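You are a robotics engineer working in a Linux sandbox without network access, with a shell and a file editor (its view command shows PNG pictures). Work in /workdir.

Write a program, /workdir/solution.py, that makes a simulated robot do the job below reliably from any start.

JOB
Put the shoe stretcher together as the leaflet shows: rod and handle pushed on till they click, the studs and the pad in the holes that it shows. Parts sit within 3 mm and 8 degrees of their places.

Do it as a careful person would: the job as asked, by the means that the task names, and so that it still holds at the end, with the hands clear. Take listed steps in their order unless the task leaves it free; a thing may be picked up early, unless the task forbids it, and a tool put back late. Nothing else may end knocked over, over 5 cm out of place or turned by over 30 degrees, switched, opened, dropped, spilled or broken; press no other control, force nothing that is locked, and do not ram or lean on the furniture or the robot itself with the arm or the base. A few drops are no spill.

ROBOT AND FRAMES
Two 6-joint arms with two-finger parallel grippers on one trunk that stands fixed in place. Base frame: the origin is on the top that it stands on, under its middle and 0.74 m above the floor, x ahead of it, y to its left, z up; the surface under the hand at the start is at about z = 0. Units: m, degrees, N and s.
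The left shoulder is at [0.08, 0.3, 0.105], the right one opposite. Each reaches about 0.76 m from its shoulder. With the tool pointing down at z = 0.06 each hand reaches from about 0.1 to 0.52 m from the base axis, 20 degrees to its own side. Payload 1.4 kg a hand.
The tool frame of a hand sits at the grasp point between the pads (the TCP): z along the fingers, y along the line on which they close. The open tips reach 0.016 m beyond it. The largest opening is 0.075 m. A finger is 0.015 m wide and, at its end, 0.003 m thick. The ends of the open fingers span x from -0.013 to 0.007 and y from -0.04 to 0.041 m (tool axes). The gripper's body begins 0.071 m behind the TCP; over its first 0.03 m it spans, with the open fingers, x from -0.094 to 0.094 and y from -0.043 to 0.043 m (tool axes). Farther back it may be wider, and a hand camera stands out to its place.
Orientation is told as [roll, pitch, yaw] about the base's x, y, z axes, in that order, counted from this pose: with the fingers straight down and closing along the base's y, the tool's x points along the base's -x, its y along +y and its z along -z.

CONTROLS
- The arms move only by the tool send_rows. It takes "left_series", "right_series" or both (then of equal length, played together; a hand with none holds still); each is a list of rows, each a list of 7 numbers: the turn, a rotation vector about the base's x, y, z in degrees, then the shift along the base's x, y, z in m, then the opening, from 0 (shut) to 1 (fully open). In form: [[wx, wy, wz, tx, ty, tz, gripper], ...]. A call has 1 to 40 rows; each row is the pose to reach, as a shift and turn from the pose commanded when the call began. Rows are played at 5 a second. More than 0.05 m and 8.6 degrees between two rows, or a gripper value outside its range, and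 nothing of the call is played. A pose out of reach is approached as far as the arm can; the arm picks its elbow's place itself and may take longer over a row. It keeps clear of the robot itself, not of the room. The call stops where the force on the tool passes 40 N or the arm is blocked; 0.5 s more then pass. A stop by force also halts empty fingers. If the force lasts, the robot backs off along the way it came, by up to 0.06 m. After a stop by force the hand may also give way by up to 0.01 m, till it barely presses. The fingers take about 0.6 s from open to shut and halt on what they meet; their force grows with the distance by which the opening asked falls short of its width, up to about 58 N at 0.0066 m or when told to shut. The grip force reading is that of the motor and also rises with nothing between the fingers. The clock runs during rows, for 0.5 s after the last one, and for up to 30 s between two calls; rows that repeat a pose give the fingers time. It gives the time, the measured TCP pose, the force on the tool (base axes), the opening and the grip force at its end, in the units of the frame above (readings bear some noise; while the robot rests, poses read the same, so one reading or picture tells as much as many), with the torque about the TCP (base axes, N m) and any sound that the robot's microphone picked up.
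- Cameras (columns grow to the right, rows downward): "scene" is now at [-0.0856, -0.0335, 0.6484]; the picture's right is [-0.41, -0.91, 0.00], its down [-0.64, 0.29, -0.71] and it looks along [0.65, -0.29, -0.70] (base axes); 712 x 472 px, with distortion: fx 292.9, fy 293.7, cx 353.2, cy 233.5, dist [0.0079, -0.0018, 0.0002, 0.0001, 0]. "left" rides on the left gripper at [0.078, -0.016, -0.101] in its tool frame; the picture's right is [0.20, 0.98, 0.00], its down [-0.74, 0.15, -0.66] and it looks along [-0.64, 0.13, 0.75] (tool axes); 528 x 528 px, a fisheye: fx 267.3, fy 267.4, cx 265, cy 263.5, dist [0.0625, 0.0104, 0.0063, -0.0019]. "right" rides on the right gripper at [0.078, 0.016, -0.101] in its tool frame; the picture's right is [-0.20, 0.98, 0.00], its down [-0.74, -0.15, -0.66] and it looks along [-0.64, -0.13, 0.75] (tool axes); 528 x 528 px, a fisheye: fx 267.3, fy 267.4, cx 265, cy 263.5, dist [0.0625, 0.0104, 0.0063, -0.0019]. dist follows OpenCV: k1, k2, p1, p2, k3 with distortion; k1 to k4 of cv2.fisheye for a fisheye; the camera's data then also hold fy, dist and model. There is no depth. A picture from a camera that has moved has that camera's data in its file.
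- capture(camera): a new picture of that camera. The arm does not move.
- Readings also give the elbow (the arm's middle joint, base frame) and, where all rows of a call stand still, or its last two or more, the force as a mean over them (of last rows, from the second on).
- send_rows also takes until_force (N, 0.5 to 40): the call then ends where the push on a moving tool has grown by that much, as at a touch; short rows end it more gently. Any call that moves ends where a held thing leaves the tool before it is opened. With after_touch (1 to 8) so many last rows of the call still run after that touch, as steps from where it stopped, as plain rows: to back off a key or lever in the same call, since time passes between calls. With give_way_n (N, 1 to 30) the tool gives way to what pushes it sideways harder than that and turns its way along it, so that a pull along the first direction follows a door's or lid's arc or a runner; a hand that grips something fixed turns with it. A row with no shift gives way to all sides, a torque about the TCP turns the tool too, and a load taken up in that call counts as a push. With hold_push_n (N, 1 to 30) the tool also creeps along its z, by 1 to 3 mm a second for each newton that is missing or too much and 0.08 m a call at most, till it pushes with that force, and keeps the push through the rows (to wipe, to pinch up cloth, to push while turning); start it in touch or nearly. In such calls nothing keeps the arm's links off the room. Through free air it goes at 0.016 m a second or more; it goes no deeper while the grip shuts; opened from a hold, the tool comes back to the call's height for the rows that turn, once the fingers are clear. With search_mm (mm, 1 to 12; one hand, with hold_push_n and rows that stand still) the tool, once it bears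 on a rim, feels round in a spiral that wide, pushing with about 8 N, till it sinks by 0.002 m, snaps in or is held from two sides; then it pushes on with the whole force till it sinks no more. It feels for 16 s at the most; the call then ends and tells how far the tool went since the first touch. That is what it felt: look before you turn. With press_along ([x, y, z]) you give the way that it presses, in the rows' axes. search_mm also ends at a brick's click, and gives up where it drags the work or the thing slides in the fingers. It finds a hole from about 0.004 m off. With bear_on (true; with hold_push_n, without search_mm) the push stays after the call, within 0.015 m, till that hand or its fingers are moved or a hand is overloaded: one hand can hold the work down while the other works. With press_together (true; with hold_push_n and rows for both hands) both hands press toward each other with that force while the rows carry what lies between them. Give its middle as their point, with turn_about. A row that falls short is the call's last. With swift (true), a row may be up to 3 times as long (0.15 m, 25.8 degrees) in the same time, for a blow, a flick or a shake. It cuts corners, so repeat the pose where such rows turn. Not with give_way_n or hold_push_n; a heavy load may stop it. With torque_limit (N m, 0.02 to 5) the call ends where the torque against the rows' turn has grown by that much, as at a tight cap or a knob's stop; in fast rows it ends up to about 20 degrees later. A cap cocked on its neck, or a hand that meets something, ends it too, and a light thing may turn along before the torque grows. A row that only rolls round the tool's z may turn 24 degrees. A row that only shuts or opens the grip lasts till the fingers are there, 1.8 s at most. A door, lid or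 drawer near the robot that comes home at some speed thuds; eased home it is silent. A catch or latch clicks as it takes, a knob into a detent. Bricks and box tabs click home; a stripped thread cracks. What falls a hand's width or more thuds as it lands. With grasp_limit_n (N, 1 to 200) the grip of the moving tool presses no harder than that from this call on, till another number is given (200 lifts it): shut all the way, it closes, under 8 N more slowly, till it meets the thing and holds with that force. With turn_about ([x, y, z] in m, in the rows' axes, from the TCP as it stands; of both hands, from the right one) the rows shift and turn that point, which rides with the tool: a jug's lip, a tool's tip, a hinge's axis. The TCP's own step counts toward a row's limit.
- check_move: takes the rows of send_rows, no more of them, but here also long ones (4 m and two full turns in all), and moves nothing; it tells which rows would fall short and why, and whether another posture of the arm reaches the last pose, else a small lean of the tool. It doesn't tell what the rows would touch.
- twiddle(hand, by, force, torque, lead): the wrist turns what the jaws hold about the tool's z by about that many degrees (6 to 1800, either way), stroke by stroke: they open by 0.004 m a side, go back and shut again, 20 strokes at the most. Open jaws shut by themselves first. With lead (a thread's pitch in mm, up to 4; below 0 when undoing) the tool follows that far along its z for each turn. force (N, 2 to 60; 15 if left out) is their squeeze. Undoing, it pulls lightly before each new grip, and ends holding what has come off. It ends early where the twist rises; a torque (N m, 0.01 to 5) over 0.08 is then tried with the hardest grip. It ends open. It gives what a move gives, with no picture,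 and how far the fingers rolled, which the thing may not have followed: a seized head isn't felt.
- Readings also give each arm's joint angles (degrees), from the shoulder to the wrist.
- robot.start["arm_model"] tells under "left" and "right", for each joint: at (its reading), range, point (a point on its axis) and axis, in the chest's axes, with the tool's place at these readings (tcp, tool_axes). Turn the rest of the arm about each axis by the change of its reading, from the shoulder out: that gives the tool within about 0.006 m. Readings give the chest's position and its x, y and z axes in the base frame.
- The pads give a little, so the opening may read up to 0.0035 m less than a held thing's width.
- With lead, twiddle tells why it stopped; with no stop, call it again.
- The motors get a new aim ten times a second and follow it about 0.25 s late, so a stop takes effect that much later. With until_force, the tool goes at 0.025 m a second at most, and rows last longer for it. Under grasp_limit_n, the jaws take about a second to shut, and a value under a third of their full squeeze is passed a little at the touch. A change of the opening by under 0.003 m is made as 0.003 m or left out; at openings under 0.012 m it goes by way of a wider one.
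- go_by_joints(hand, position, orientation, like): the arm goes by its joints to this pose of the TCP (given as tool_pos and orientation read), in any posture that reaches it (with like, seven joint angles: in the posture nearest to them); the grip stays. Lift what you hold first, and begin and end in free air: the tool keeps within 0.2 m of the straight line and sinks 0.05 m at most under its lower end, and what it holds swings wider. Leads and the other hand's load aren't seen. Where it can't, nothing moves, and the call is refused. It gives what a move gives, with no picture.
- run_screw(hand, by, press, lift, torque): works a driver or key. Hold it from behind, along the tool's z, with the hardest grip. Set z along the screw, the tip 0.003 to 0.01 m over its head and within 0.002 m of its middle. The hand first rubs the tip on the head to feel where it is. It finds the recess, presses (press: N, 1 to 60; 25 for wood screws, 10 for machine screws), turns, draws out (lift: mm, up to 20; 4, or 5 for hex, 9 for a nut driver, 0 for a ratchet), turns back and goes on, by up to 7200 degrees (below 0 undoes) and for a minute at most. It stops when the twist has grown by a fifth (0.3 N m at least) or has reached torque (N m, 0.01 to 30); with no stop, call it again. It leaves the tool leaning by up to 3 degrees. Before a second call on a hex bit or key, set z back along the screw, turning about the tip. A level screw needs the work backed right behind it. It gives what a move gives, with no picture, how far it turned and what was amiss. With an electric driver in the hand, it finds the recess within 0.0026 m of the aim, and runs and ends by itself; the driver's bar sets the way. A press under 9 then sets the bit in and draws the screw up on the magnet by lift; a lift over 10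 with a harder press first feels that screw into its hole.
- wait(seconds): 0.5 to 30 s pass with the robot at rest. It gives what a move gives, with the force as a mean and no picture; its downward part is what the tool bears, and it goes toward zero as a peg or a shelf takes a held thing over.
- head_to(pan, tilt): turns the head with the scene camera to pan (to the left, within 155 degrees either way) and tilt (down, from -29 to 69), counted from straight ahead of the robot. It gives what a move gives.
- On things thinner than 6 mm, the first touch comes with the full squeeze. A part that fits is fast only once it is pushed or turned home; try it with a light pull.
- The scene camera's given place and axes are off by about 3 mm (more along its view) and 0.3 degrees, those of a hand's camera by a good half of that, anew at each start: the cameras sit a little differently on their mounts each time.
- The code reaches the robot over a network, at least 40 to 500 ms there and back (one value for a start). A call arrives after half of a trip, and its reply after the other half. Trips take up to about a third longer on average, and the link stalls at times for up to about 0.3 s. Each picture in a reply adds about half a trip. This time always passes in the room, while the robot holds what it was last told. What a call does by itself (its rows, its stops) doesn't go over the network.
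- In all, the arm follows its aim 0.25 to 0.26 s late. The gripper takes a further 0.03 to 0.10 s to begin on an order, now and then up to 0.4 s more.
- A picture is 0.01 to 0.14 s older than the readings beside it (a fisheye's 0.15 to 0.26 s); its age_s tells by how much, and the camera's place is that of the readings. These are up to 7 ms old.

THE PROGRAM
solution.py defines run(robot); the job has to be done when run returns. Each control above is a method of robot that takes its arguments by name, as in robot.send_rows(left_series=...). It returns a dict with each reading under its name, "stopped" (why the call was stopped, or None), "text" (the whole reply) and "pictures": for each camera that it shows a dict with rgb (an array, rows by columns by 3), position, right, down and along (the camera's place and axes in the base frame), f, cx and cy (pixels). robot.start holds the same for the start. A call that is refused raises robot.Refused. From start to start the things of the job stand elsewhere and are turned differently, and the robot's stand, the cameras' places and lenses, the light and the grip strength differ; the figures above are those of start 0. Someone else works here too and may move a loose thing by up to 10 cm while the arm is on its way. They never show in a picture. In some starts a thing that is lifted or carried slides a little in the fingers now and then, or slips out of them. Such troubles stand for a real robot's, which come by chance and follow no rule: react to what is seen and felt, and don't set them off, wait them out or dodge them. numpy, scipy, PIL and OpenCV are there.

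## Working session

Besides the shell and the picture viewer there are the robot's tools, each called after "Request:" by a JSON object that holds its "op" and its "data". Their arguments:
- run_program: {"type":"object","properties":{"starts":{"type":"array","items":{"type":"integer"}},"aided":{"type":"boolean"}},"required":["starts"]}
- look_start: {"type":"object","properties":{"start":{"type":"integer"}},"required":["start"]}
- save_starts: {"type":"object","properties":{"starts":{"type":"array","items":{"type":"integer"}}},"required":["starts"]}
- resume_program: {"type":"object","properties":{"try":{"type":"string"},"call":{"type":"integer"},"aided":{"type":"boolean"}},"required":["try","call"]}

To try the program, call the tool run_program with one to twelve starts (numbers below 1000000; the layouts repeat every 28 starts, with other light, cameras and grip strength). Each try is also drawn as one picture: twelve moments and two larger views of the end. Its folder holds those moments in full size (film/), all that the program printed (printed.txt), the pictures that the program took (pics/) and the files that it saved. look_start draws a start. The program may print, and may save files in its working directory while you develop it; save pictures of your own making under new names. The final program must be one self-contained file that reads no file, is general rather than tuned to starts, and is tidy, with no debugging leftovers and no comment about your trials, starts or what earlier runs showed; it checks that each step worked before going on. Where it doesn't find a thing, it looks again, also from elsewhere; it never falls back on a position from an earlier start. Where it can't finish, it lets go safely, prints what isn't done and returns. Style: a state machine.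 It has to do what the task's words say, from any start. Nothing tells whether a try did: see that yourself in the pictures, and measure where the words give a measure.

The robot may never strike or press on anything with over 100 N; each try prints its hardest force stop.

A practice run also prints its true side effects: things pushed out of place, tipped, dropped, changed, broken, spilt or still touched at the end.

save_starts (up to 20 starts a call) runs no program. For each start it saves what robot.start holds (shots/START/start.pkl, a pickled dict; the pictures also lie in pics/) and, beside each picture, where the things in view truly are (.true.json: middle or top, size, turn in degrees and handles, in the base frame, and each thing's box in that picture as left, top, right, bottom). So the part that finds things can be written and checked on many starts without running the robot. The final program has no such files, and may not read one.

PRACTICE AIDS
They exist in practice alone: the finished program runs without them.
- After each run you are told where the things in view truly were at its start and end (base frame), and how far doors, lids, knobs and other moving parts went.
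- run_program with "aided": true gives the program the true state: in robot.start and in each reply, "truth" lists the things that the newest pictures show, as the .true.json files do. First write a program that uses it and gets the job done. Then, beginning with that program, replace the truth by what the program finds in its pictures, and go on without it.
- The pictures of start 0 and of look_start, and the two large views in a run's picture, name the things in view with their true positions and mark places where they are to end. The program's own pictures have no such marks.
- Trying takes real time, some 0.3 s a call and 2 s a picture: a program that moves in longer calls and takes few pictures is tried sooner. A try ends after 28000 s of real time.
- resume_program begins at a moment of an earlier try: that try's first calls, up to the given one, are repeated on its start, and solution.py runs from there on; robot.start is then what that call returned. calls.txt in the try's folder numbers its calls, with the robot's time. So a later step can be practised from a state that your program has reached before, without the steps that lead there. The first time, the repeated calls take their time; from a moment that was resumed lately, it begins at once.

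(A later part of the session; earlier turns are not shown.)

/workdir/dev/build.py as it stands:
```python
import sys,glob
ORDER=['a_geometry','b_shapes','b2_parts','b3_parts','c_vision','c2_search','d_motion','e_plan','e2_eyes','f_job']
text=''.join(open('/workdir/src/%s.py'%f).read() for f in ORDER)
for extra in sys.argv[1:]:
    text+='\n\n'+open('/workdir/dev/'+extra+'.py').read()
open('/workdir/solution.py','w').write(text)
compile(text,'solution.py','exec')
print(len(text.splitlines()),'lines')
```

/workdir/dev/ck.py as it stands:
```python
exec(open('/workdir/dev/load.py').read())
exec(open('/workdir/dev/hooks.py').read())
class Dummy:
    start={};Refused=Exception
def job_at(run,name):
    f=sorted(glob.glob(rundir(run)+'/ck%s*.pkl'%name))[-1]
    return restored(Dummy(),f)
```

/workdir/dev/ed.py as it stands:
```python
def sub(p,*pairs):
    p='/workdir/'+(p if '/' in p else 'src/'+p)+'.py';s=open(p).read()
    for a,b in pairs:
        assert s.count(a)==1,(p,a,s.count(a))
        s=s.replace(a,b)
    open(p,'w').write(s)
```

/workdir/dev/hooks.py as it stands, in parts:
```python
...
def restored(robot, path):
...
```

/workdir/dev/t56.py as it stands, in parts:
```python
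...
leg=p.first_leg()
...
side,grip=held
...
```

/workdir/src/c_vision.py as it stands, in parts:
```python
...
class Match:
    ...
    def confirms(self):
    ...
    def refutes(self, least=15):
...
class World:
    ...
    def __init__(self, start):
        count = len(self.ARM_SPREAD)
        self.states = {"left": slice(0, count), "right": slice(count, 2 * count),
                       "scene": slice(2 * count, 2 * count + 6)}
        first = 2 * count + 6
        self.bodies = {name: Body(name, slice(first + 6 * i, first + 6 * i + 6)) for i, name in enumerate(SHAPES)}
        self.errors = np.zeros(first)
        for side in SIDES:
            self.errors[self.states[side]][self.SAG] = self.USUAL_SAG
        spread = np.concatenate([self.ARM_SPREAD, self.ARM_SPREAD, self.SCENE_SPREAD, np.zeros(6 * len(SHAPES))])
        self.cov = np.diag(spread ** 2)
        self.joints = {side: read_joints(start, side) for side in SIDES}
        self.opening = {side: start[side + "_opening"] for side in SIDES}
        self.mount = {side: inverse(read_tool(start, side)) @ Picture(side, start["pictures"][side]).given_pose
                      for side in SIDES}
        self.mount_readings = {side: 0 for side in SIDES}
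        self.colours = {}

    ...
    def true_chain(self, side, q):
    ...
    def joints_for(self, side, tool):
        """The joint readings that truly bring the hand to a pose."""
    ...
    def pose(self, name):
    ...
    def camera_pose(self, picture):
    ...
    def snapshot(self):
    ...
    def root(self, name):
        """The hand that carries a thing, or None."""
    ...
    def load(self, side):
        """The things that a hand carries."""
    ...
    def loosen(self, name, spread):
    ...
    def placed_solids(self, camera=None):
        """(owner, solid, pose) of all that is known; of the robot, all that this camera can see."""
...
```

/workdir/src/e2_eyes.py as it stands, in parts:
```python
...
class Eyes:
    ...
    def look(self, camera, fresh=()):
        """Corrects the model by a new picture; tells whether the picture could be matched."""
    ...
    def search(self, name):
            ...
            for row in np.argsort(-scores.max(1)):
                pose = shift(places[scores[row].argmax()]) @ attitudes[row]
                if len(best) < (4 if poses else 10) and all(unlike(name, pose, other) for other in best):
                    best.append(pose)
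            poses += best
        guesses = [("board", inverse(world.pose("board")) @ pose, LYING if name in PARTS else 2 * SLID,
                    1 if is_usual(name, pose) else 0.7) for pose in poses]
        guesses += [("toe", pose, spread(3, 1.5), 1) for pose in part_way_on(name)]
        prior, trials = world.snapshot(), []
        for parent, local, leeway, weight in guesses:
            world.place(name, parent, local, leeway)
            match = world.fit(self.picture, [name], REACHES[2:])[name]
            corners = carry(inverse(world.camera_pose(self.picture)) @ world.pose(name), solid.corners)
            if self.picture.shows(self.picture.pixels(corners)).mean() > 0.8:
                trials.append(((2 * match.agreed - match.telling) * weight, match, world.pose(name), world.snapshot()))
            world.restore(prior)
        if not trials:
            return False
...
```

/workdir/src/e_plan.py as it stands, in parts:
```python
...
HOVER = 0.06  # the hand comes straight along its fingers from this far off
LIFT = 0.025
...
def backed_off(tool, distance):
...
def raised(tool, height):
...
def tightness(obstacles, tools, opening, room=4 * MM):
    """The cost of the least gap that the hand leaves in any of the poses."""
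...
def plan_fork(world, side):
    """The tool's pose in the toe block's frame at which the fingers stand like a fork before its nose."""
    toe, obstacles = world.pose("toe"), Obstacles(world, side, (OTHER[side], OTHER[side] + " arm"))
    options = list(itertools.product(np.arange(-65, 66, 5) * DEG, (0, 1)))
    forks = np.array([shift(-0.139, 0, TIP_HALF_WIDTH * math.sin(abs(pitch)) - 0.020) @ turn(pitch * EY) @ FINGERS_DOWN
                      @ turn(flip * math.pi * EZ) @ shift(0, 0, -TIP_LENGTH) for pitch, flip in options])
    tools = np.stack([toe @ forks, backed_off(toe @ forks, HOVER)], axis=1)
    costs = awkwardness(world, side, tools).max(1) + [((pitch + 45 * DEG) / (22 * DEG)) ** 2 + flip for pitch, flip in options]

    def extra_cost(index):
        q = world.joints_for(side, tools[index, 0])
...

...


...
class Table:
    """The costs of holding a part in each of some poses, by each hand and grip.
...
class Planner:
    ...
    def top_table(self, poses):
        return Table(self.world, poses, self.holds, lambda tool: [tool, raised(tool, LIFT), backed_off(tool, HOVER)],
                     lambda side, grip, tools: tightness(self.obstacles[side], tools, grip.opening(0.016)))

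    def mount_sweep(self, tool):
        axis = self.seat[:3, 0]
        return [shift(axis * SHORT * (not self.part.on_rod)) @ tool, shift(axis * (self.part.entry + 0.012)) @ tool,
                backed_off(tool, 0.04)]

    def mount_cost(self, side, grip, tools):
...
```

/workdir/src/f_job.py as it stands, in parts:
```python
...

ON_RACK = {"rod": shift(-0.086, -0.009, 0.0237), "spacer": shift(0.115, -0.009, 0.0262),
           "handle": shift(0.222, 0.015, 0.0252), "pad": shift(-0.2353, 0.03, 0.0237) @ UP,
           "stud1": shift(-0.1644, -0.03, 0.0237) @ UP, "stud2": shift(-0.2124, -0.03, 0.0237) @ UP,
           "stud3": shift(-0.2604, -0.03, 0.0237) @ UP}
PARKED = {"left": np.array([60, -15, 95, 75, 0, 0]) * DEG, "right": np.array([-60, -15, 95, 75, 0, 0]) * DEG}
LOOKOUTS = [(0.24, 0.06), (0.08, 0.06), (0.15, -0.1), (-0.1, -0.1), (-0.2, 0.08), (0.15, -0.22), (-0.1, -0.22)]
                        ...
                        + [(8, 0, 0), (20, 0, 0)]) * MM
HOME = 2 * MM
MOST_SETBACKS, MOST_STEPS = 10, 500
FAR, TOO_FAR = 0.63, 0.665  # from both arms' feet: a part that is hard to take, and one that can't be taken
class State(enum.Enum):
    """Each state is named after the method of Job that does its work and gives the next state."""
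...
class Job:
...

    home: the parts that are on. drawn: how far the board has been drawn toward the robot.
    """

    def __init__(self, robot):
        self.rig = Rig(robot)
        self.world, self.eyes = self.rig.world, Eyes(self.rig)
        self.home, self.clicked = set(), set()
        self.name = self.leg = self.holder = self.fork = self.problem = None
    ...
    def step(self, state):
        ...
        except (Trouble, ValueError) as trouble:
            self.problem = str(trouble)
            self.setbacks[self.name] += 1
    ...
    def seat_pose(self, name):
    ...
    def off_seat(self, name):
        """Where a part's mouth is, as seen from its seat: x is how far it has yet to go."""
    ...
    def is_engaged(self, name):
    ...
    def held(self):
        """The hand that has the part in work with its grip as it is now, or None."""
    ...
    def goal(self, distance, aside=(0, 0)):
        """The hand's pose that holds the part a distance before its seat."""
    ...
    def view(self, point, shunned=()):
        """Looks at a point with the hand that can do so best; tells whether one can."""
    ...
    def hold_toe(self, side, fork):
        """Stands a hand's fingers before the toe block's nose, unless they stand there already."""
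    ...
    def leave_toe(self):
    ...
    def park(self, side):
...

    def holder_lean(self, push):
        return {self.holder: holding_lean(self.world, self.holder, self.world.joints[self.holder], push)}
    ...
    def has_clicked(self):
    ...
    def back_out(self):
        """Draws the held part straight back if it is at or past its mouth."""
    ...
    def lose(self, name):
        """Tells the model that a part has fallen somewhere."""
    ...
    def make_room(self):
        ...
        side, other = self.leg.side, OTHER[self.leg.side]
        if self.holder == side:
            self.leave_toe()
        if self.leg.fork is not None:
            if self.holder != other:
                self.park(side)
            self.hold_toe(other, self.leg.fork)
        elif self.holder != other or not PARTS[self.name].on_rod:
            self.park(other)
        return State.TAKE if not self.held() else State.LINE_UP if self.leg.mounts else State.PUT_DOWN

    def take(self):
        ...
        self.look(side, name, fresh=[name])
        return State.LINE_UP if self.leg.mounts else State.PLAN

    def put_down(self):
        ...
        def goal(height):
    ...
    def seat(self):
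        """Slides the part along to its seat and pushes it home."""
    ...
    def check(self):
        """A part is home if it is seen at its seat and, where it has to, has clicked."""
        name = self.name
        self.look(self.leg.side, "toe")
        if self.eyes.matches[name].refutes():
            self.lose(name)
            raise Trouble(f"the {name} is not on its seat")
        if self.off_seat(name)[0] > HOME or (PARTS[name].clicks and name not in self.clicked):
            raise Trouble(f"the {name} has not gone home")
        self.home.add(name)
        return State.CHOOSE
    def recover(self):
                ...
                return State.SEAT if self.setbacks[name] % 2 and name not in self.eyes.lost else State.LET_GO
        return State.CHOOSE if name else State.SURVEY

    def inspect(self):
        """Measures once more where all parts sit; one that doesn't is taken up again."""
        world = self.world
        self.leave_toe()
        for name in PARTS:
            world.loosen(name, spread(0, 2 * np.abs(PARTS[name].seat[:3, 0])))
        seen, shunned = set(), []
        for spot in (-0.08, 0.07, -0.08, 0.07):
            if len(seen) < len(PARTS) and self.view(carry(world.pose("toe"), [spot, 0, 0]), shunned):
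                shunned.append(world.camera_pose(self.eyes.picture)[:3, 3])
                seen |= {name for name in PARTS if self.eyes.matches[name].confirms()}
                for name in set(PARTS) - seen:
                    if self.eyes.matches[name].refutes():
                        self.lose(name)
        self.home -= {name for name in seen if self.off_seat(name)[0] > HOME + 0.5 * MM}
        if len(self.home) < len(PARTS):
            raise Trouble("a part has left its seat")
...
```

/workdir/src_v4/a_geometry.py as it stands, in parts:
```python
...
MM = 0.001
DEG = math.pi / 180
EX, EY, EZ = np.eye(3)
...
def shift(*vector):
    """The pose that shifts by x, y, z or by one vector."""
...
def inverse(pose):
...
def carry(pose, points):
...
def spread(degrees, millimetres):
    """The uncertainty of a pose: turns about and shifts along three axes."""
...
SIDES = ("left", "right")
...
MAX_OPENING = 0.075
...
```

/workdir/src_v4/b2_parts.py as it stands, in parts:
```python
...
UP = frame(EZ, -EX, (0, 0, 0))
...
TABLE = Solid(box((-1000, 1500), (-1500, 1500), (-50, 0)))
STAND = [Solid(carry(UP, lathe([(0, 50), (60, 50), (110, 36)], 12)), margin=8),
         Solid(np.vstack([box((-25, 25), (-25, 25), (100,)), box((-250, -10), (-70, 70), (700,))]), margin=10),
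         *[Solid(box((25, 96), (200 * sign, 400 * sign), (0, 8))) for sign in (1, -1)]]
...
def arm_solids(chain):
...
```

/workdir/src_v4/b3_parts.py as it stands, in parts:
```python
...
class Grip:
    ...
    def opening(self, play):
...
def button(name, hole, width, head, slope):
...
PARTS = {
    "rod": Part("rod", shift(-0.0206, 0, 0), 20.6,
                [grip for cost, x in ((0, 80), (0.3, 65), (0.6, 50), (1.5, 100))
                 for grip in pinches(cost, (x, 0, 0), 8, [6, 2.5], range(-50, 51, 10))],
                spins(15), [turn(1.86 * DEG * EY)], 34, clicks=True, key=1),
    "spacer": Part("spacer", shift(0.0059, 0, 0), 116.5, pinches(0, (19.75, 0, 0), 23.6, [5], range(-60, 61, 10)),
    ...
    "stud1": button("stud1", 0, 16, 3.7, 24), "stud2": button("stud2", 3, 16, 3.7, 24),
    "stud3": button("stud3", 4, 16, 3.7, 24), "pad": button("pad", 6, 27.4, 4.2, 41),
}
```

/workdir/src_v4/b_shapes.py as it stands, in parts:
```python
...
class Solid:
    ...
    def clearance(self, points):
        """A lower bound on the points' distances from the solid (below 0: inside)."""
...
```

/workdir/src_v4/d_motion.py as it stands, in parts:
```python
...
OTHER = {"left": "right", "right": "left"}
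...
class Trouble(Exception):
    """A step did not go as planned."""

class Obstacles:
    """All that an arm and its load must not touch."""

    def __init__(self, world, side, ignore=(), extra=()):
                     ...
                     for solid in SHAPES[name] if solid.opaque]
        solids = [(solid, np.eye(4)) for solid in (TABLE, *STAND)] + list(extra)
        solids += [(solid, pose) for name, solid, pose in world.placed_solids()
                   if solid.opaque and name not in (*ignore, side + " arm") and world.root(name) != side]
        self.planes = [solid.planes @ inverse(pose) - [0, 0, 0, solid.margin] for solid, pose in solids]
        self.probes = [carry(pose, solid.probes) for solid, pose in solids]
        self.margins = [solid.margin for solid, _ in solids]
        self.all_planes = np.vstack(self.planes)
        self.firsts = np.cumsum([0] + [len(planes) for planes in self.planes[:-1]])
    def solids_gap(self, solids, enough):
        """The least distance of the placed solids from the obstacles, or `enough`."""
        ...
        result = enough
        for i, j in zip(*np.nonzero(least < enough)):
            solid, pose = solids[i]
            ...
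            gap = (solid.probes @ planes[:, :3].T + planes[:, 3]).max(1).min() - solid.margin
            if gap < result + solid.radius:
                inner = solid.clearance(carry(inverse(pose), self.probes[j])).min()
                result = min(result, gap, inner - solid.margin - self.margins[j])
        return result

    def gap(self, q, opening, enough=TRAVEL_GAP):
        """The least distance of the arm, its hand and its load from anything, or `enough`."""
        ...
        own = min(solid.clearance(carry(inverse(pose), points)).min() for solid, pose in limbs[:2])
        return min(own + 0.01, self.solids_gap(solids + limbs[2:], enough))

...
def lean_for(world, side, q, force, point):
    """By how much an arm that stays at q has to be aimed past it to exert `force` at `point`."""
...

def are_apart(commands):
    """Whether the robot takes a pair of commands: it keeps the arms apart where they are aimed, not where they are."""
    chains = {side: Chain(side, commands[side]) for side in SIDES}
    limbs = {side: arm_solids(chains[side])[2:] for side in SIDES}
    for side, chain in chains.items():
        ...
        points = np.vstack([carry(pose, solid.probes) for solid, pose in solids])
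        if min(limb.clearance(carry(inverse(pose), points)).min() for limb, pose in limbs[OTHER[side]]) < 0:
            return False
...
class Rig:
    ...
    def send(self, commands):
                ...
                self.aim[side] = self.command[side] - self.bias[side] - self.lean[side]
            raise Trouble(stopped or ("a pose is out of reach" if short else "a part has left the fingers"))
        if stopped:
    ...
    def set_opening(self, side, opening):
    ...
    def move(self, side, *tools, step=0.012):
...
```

```bash
cd /workdir; rm -rf src_v5; cp -r src src_v5; cat > /tmp/e1.py <<'EOF'
exec(open('/workdir/dev/ed.py').read())
sub('d_motion',
('''class Obstacles:
    """All that an arm and its load must not touch."""
''','''class Crowding(Trouble):
    """The robot keeps its arms from coming any nearer to each other."""


class Obstacles:
    """All that an arm and its load must not touch. The other arm gets a wide berth: gaps to it count half."""
'''),
('''        solids = [(solid, np.eye(4)) for solid in (TABLE, *STAND)] + list(extra)
        solids += [(solid, pose) for name, solid, pose in world.placed_solids()
                   if solid.opaque and name not in (*ignore, side + " arm") and world.root(name) != side]
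        self.planes = [solid.planes @ inverse(pose) - [0, 0, 0, solid.margin] for solid, pose in solids]
        self.probes = [carry(pose, solid.probes) for solid, pose in solids]
        self.margins = [solid.margin for solid, _ in solids]
''','''        solids = [(None, solid, np.eye(4)) for solid in (TABLE, *STAND)] + [(None, *entry) for entry in extra]
        solids += [(name, solid, pose) for name, solid, pose in world.placed_solids()
                   if solid.opaque and name not in (*ignore, side + " arm") and world.root(name) != side]
        self.planes = [solid.planes @ inverse(pose) - [0, 0, 0, solid.margin] for _, solid, pose in solids]
        self.probes = [carry(pose, solid.probes) for _, solid, pose in solids]
        self.margins = [solid.margin for _, solid, _ in solids]
        self.weights = np.array([0.5 if name in (OTHER[side], OTHER[side] + " arm") else 1 for name, _, _ in solids])
'''),
('''np.nonzero(least < enough)''','''np.nonzero(least * self.weights < enough)'''),
('''            if gap < result + solid.radius:
                inner = solid.clearance(carry(inverse(pose), self.probes[j])).min()
                result = min(result, gap, inner - solid.margin - self.margins[j])
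''','''            if (gap - solid.radius) * self.weights[j] < result:
                inner = solid.clearance(carry(inverse(pose), self.probes[j])).min()
                result = min(result, min(gap, inner - solid.margin - self.margins[j]) * self.weights[j])
'''),
('''self.solids_gap(solids + limbs[2:], enough)''','''self.solids_gap(solids + limbs[1:], enough)'''),
('''def are_apart(commands):''','''def are_apart(commands, gap=0.0):'''),
('''arm_solids(chains[side])[2:]''','''arm_solids(chains[side])[1:]'''),
('''for limb, pose in limbs[OTHER[side]]) < 0:''','''for limb, pose in limbs[OTHER[side]]) < gap:'''),
('''            raise Trouble(stopped or (''','''            if "other arm" in reply["text"]:
                raise Crowding("the arms are in each other's way")
            raise Trouble(stopped or ('''),
)
sub('e_plan',
('''Obstacles(world, side, (OTHER[side], OTHER[side] + " arm"))
    options = list(itertools.product(np.arange(-65''','''Obstacles(world, side, (*world.load(side), OTHER[side], OTHER[side] + " arm"))
    options = list(itertools.product(np.arange(-65'''),
('''        return Table(self.world, poses, self.holds, lambda tool: [tool, raised(tool, LIFT), backed_off(tool, HOVER)],
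                     lambda side, grip, tools: tightness(self.obstacles[side], tools, grip.opening(0.016)))
''','''        return Table(self.world, poses, self.holds, lambda tool: [tool, raised(tool, LIFT), backed_off(tool, HOVER)],
                     self.top_cost)

    def top_cost(self, side, grip, tools):
        """A part that sits a little high in the fingers can still be set down."""
        height = 6 * MM * (grip not in self.part.grips)
        return tightness(self.obstacles[side], [raised(tool, height) for tool in tools], grip.opening(0.016))
'''),
)
sub('b3_parts',
('''    "stud3": button("stud3", 4, 16, 3.7, 24), "pad": button("pad", 6, 27.4, 4.2, 41),
}
''','''    "stud3": button("stud3", 4, 16, 3.7, 24), "pad": button("pad", 6, 27.4, 4.2, 41),
}
ON_RACK = {"rod": shift(-0.086, -0.009, 0.0237), "spacer": shift(0.115, -0.009, 0.0262),
           "handle": shift(0.222, 0.015, 0.0252), "pad": shift(-0.2353, 0.03, 0.0237) @ UP,
           "stud1": shift(-0.1644, -0.03, 0.0237) @ UP, "stud2": shift(-0.2124, -0.03, 0.0237) @ UP,
           "stud3": shift(-0.2604, -0.03, 0.0237) @ UP}
'''))
sub('e2_eyes',
('''        prior, trials = world.snapshot(), []
''','''        guesses += [("rack", ON_RACK[name], spread(3, 4 * np.abs(ON_RACK[name][0, :3]) + 1.5), 1.3)] if name in ON_RACK else []
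        prior, trials = world.snapshot(), []
'''))
sub('f_job',
('''ON_RACK = {"rod": shift(-0.086, -0.009, 0.0237), "spacer": shift(0.115, -0.009, 0.0262),
           "handle": shift(0.222, 0.015, 0.0252), "pad": shift(-0.2353, 0.03, 0.0237) @ UP,
           "stud1": shift(-0.1644, -0.03, 0.0237) @ UP, "stud2": shift(-0.2124, -0.03, 0.0237) @ UP,
           "stud3": shift(-0.2604, -0.03, 0.0237) @ UP}
''',''),
('''HOME = 2 * MM
''','''HOME, NEARLY_HOME = 2.5 * MM, 7 * MM  # the handle pushes the spacer and the heel block the rest of their way
BERTH = 0.045  # between the arms
'''),
('''    home: the parts that are on. drawn: how far the board has been drawn toward the robot.
''','''    home: the parts that are on. crowded: those that the arms have no room to work at together.
    drawn: how far the board has been drawn toward the robot.
'''),
('''self.home, self.clicked = set(), set()''','''self.home, self.clicked, self.crowded = set(), set(), set()'''),
('''self.problem = str(trouble)''','''self.problem = trouble'''),
('''    def holder_lean(self, push):''','''    def has_room_to_take(self):
        """Whether the part can be taken while the other hand stands at the toe block."""
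        world, side, other = self.world, self.leg.side, OTHER[self.leg.side]
        tool, fork = world.pose(self.name) @ self.leg.grip.tool, world.joints_for(other, world.pose("toe") @ self.leg.fork)
        return self.name not in self.crowded and all(
            are_apart({side: world.joints_for(side, backed_off(tool, way)), other: fork}, BERTH) for way in (0, HOVER))

    def holder_lean(self, push):'''),
('''        if self.holder == side:
            self.leave_toe()
        if self.leg.fork is not None:
            if self.holder != other:
                self.park(side)
            self.hold_toe(other, self.leg.fork)
        elif self.holder != other or not PARTS[self.name].on_rod:
            self.park(other)
        return''','''        backs = self.leg.fork is not None and (self.held() or self.is_engaged(self.name) or self.has_room_to_take())
        if not backs or self.holder != other:
            self.park(other)
            if backs and self.held():
                self.back_out()
            if backs or self.holder:
                self.park(side)
        if backs:
            self.hold_toe(other, self.leg.fork)
        return'''),
('''        return State.LINE_UP if self.leg.mounts else State.PLAN
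''','''        return State.MAKE_ROOM if self.leg.mounts else State.PLAN
'''),
('''        """A part is home if it is seen at its seat and, where it has to, has clicked."""
        name = self.name
        self.look(self.leg.side, "toe")
        if self.eyes.matches[name].refutes():
            self.lose(name)
            raise Trouble(f"the {name} is not on its seat")
        if self.off_seat(name)[0] > HOME or (PARTS[name].clicks and name not in self.clicked):
            raise Trouble(f"the {name} has not gone home")
''','''        """A part that clicks is home once it has clicked, any other if it is seen at its seat."""
        name, part = self.name, PARTS[self.name]
        self.look(self.leg.side)
        if not self.has_clicked():
            if "toe" in self.eyes.lost:
                raise Trouble("the toe block is not where it was")
            if self.eyes.matches[name].refutes():
                self.lose(name)
                raise Trouble(f"the {name} is not on its seat")
            if part.clicks or self.off_seat(name)[0] > (NEARLY_HOME if part.on_rod else HOME):
                raise Trouble(f"the {name} has not gone home")
'''),
('''        for side in SIDES:
            if side != self.holder and not world.load(side):
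                if rig.asked_opening[side] == 0:
                    rig.set_opening(side, min(world.opening[side] + 0.016, MAX_OPENING))
                if Obstacles(world, side).gap(world.joints[side], world.opening[side], 0.01) < 0.01:
                    rig.move(side, backed_off(world.pose(side), 0.03))
''','''        empty = [side for side in SIDES if not world.load(side)]
        for side in empty:
            if side != self.holder:
                if rig.asked_opening[side] == 0:
                    rig.set_opening(side, min(world.opening[side] + 0.016, MAX_OPENING))
                if Obstacles(world, side).gap(world.joints[side], world.opening[side], 0.01) < 0.01:
                    with contextlib.suppress(Trouble):
                        rig.move(side, backed_off(world.pose(side), 0.03))
'''),
('''        return State.CHOOSE if name else State.SURVEY
''','''        if isinstance(self.problem, Crowding):
            self.crowded.add(name)
            for side in 2 * empty:  # one hand may have to go before the other can
                with contextlib.suppress(Trouble):
                    self.park(side)
        return State.CHOOSE if name else State.SURVEY
'''),
('''        """Measures once more where all parts sit; one that doesn't is taken up again."""
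        world = self.world
        self.leave_toe()
        for name in PARTS:
            world.loosen(name, spread(0, 2 * np.abs(PARTS[name].seat[:3, 0])))
        seen, shunned = set(), []
        for spot in (-0.08, 0.07, -0.08, 0.07):
            if len(seen) < len(PARTS) and self.view(carry(world.pose("toe"), [spot, 0, 0]), shunned):
                shunned.append(world.camera_pose(self.eyes.picture)[:3, 3])
                seen |= {name for name in PARTS if self.eyes.matches[name].confirms()}
                for name in set(PARTS) - seen:
                    if self.eyes.matches[name].refutes():
                        self.lose(name)
        self.home -= {name for name in seen if self.off_seat(name)[0] > HOME + 0.5 * MM}
''','''        """Looks once more at the parts that no click holds; one that has left its hole is taken up again."""
        world, loose = self.world, {name for name, part in PARTS.items() if not part.on_rod}
        for name in loose:
            world.loosen(name, spread(0, 2 * EZ))
        seen, missed, shunned = set(), collections.Counter(), []
        for _ in range(4):
            if seen != loose and self.view(carry(world.pose("toe"), [-0.08, 0, 0]), shunned):
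                shunned.append(world.camera_pose(self.eyes.picture)[:3, 3])
                seen |= {name for name in loose if self.eyes.matches[name].confirms()}
                missed.update(name for name in loose if self.eyes.matches[name].refutes())
        for name in loose - seen:
            if missed[name] > 1:
                self.lose(name)
        self.home -= {name for name in seen if self.off_seat(name)[0] > HOME}
'''),
)
EOF
python3 /tmp/e1.py && python3 dev/build.py hooks; grep -n "def loosen" -A12 src/c_vision.py | head -50; python3 dev/t56.py | head -12
```

```text
2608 lines
213:    def loosen_arm(self, side, keep):
214-        slack = np.arange(self.states[side].start, self.states[side].stop)[self.SLACK]
215-        self.errors[slack] *= keep
216-        self.cov[slack] *= keep
217-        self.cov[:, slack] *= keep
218-        self.cov[slack, slack] += (1 - keep ** 2) * self.ARM_SPREAD[self.SLACK] ** 2
219-
220-    def true_chain(self, side, q):
221-        errors = self.errors[self.states[side]]
222-        return Chain(side, q + errors[self.OFFSET] + errors[self.SAG] * Chain(side, q).weight_torques())
223-
224-    def hand_at(self, side, q):
225-        """Where the hand truly is when the joints read q."""
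--
330:    def loosen(self, name, spread):
331-        states = self.bodies[name].states
332-        self.cov[states, states] += np.diag(np.square(spread))
333-
334-    def attach(self, name, parent):
335-        """Gives a body a new parent; it stays where it is."""
336-        body, change = self.bodies[name], np.eye(len(self.cov))
337-        change[body.states] = self._steps(name, parent)
338-        self.cov = change @ self.cov @ change.T
339-        body.parent, body.local = parent, self.relative(name, parent)
340-
341-    def constrain(self, name, reference, misfit):
342-        """Tells the filter that misfit(pose relative to `reference`) is 0, give or take 1."""
right True [[ 1. -0.  0.  0.]
 [ 0.  1. -0. -0.]
 [-0.  0.  1.  0.]
 [ 0.  0.  0.  1.]] {'left': 0.0605, 'right': 0.0529}
   plan cost 7.8
      right c 0.0 g 0.0 [25.8  0.   0. ] tilt 49 q [31 55 49 34 24 23] at [193.6 -74.4] yaw 0
      right c 1.0 g 0.0 [25.8  0.   0. ] tilt 50 q [40 48 71 14  9  8] at [115.9  21.8] yaw 30
      left c 0.8 g 0.5 [25.8  0.   0. ] tilt 40 q [-33  47  64  50 -37 -55] at [115.9  21.8] yaw 30
      left c 2.5 g 0.5 [25.8  0.   0. ] tilt 40 q [-33  20 106  22 -24 -27] at [30.5 48.9] yaw 2
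<__main__.Leg object at 0x7f80e1a3b390> (190, 201) 17 16
27
[113.7  30.    8.9] 6.524620640541246e-18 1.32 [np.float64(-20.8), np.float64(-17.5), np.float64(2.2)]
```

```bash
cd /workdir; diff -rq src src_v5; cat > dev/t58.py <<'EOF'
exec(open('/workdir/dev/ck.py').read())
job,st=job_at('27/27','172_RECOVER');w=job.world
for side in SIDES:
    ob=Obstacles(w,side,(OTHER[side],OTHER[side]+' arm'))
    sg=1 if side=='left' else -1
    for q in (PARKED[side], np.array([-80*sg,31,86,61,30,88])*DEG, np.array([-60*sg,10,100,61,0,0])*DEG,np.array([0,70,30,20,0,0])*DEG,np.array([-90*sg,0,120,50,0,0])*DEG,np.array([-90*sg,40,60,70,0,0])*DEG,np.array([0,-40,120,50,0,0])*DEG):
        limbs=arm_solids(w.true_chain(side,q))
        print(side,q/DEG,'upper %.0f'%(ob.solids_gap(limbs[1:2],0.1)/MM),'all %.0f'%(ob.gap(q,0.075,0.1)/MM))
print('gap now',[Obstacles(w,s).gap(w.joints[s],w.opening[s],0.1)/MM for s in SIDES])
# roomy test
for run,ck in (('27/27','151_TAKE'),('27/27','165_PUT'),('27/20','218_TAKE')):
    job,st=job_at(run,ck);job.crowded=set()
    print(run,ck,job.leg.fork is not None and job.has_room_to_take())
import re
for d in sorted(glob.glob('/workdir/runs/027_start*')):
    out=[]
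    for f in sorted(glob.glob(d+'/ck*_TAKE.pkl')):
        job,st=restored(Dummy(),f);job.crowded=set()
        if job.leg.fork is not None: out.append('%s %d'%(job.name,job.has_room_to_take()))
    print(d[-8:],out)
EOF
python3 dev/t58.py
```

```text
Files src/b3_parts.py and src_v5/b3_parts.py differ
Files src/d_motion.py and src_v5/d_motion.py differ
Files src/e2_eyes.py and src_v5/e2_eyes.py differ
Files src/e_plan.py and src_v5/e_plan.py differ
Files src/f_job.py and src_v5/f_job.py differ
left [ 60. -15.  95.  75.   0.   0.] upper 27 all 12
left [-80.  31.  86.  61.  30.  88.] upper 21 all 11
left [-60.  10. 100.  61.   0.   0.] upper 33 all 29
left [ 0. 70. 30. 20.  0.  0.] upper -25 all -25
left [-90.   0. 120.  50.   0.   0.] upper 46 all -34
left [-90.  40.  60.  70.   0.   0.] upper -3 all -18
left [  0. -40. 120.  50.   0.   0.] upper 22 all 18
right [-60. -15.  95.  75.   0.   0.] upper 27 all 27
right [80. 31. 86. 61. 30. 88.] upper 21 all 3
right [ 60.  10. 100.  61.   0.   0.] upper 33 all 27
right [ 0. 70. 30. 20.  0.  0.] upper 26 all 10
right [ 90.   0. 120.  50.   0.   0.] upper 46 all -35
right [90. 40. 60. 70.  0.  0.] upper -3 all -17
right [  0. -40. 120.  50.   0.   0.] upper 24 all 24
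gap now [np.float64(4.908356143084135), np.float64(-2.7336316021914575)]
27/27 151_TAKE False
27/27 165_PUT False
27/20 218_TAKE True
_start12 ['rod 1', 'spacer 1', 'heel 1', 'handle 1']
_start14 ['rod 1', 'spacer 1', 'spacer 1', 'heel 1', 'handle 1']
_start20 ['rod 1', 'spacer 1', 'heel 1', 'heel 1', 'heel 0', 'heel 1', 'heel 0', 'heel 1', 'heel 1']
_start25 ['rod 1', 'spacer 1', 'heel 1']
_start27 ['rod 1', 'spacer 1']
7_start9 ['rod 1', 'rod 1', 'spacer 1', 'heel 1', 'handle 1']
```

```bash
cd /workdir; cat > /tmp/e2.py <<'EOF'
exec(open('/workdir/dev/ed.py').read())
sub('d_motion',('''self.solids_gap(solids + limbs[1:], enough)''','''self.solids_gap(solids + limbs[2:], enough)'''))
EOF
python3 /tmp/e2.py; python3 dev/build.py hooks; cat dev/CONF.py; ls dev/RESUME 2>/dev/null; python3 - <<'EOF'
exec(open('/workdir/dev/ck.py').read())
# are_apart with upper arms must not veto pushes that worked
import glob
for d in sorted(glob.glob('/workdir/runs/02[67]_start*')):
    out=[]
    for f in sorted(glob.glob(d+'/ck*_SEAT.pkl')):
        job,st=restored(Dummy(),f)
        if PARTS[job.name].clicks and job.holder:
            w=job.world;rig=job.rig;side=job.leg.side;seat=job.seat_pose(job.name);q=w.joints_for(side,job.goal(0))
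            lean=lean_for(w,side,q,-seat[:3,0],seat[:3,3])
            ok=[F for F in (12,18,24,28,34) if are_apart({side:q+F*lean,job.holder:rig.aim[job.holder]+job.holder_lean(F)[job.holder]})]
            out.append('%s %s'%(job.name,max(ok,default=0)))
    print(d[-11:],out)
EOF
```

```text
2608 lines
CONF.update(seconds=3200,setbacks=7,misses=7)
026_start20 ['rod 18']
026_start25 ['rod 34']
/026_start3 ['rod 34', 'handle 34']
/026_start4 ['rod 34', 'handle 24']
/026_start7 ['rod 34', 'rod 34', 'rod 34', 'rod 34', 'handle 24']
/026_start9 []
027_start12 ['rod 34', 'handle 28']
027_start14 ['rod 24', 'handle 28']
027_start20 ['rod 34']
027_start25 ['rod 34']
027_start27 ['rod 34']
/027_start9 ['rod 34', 'rod 34', 'handle 28']
```

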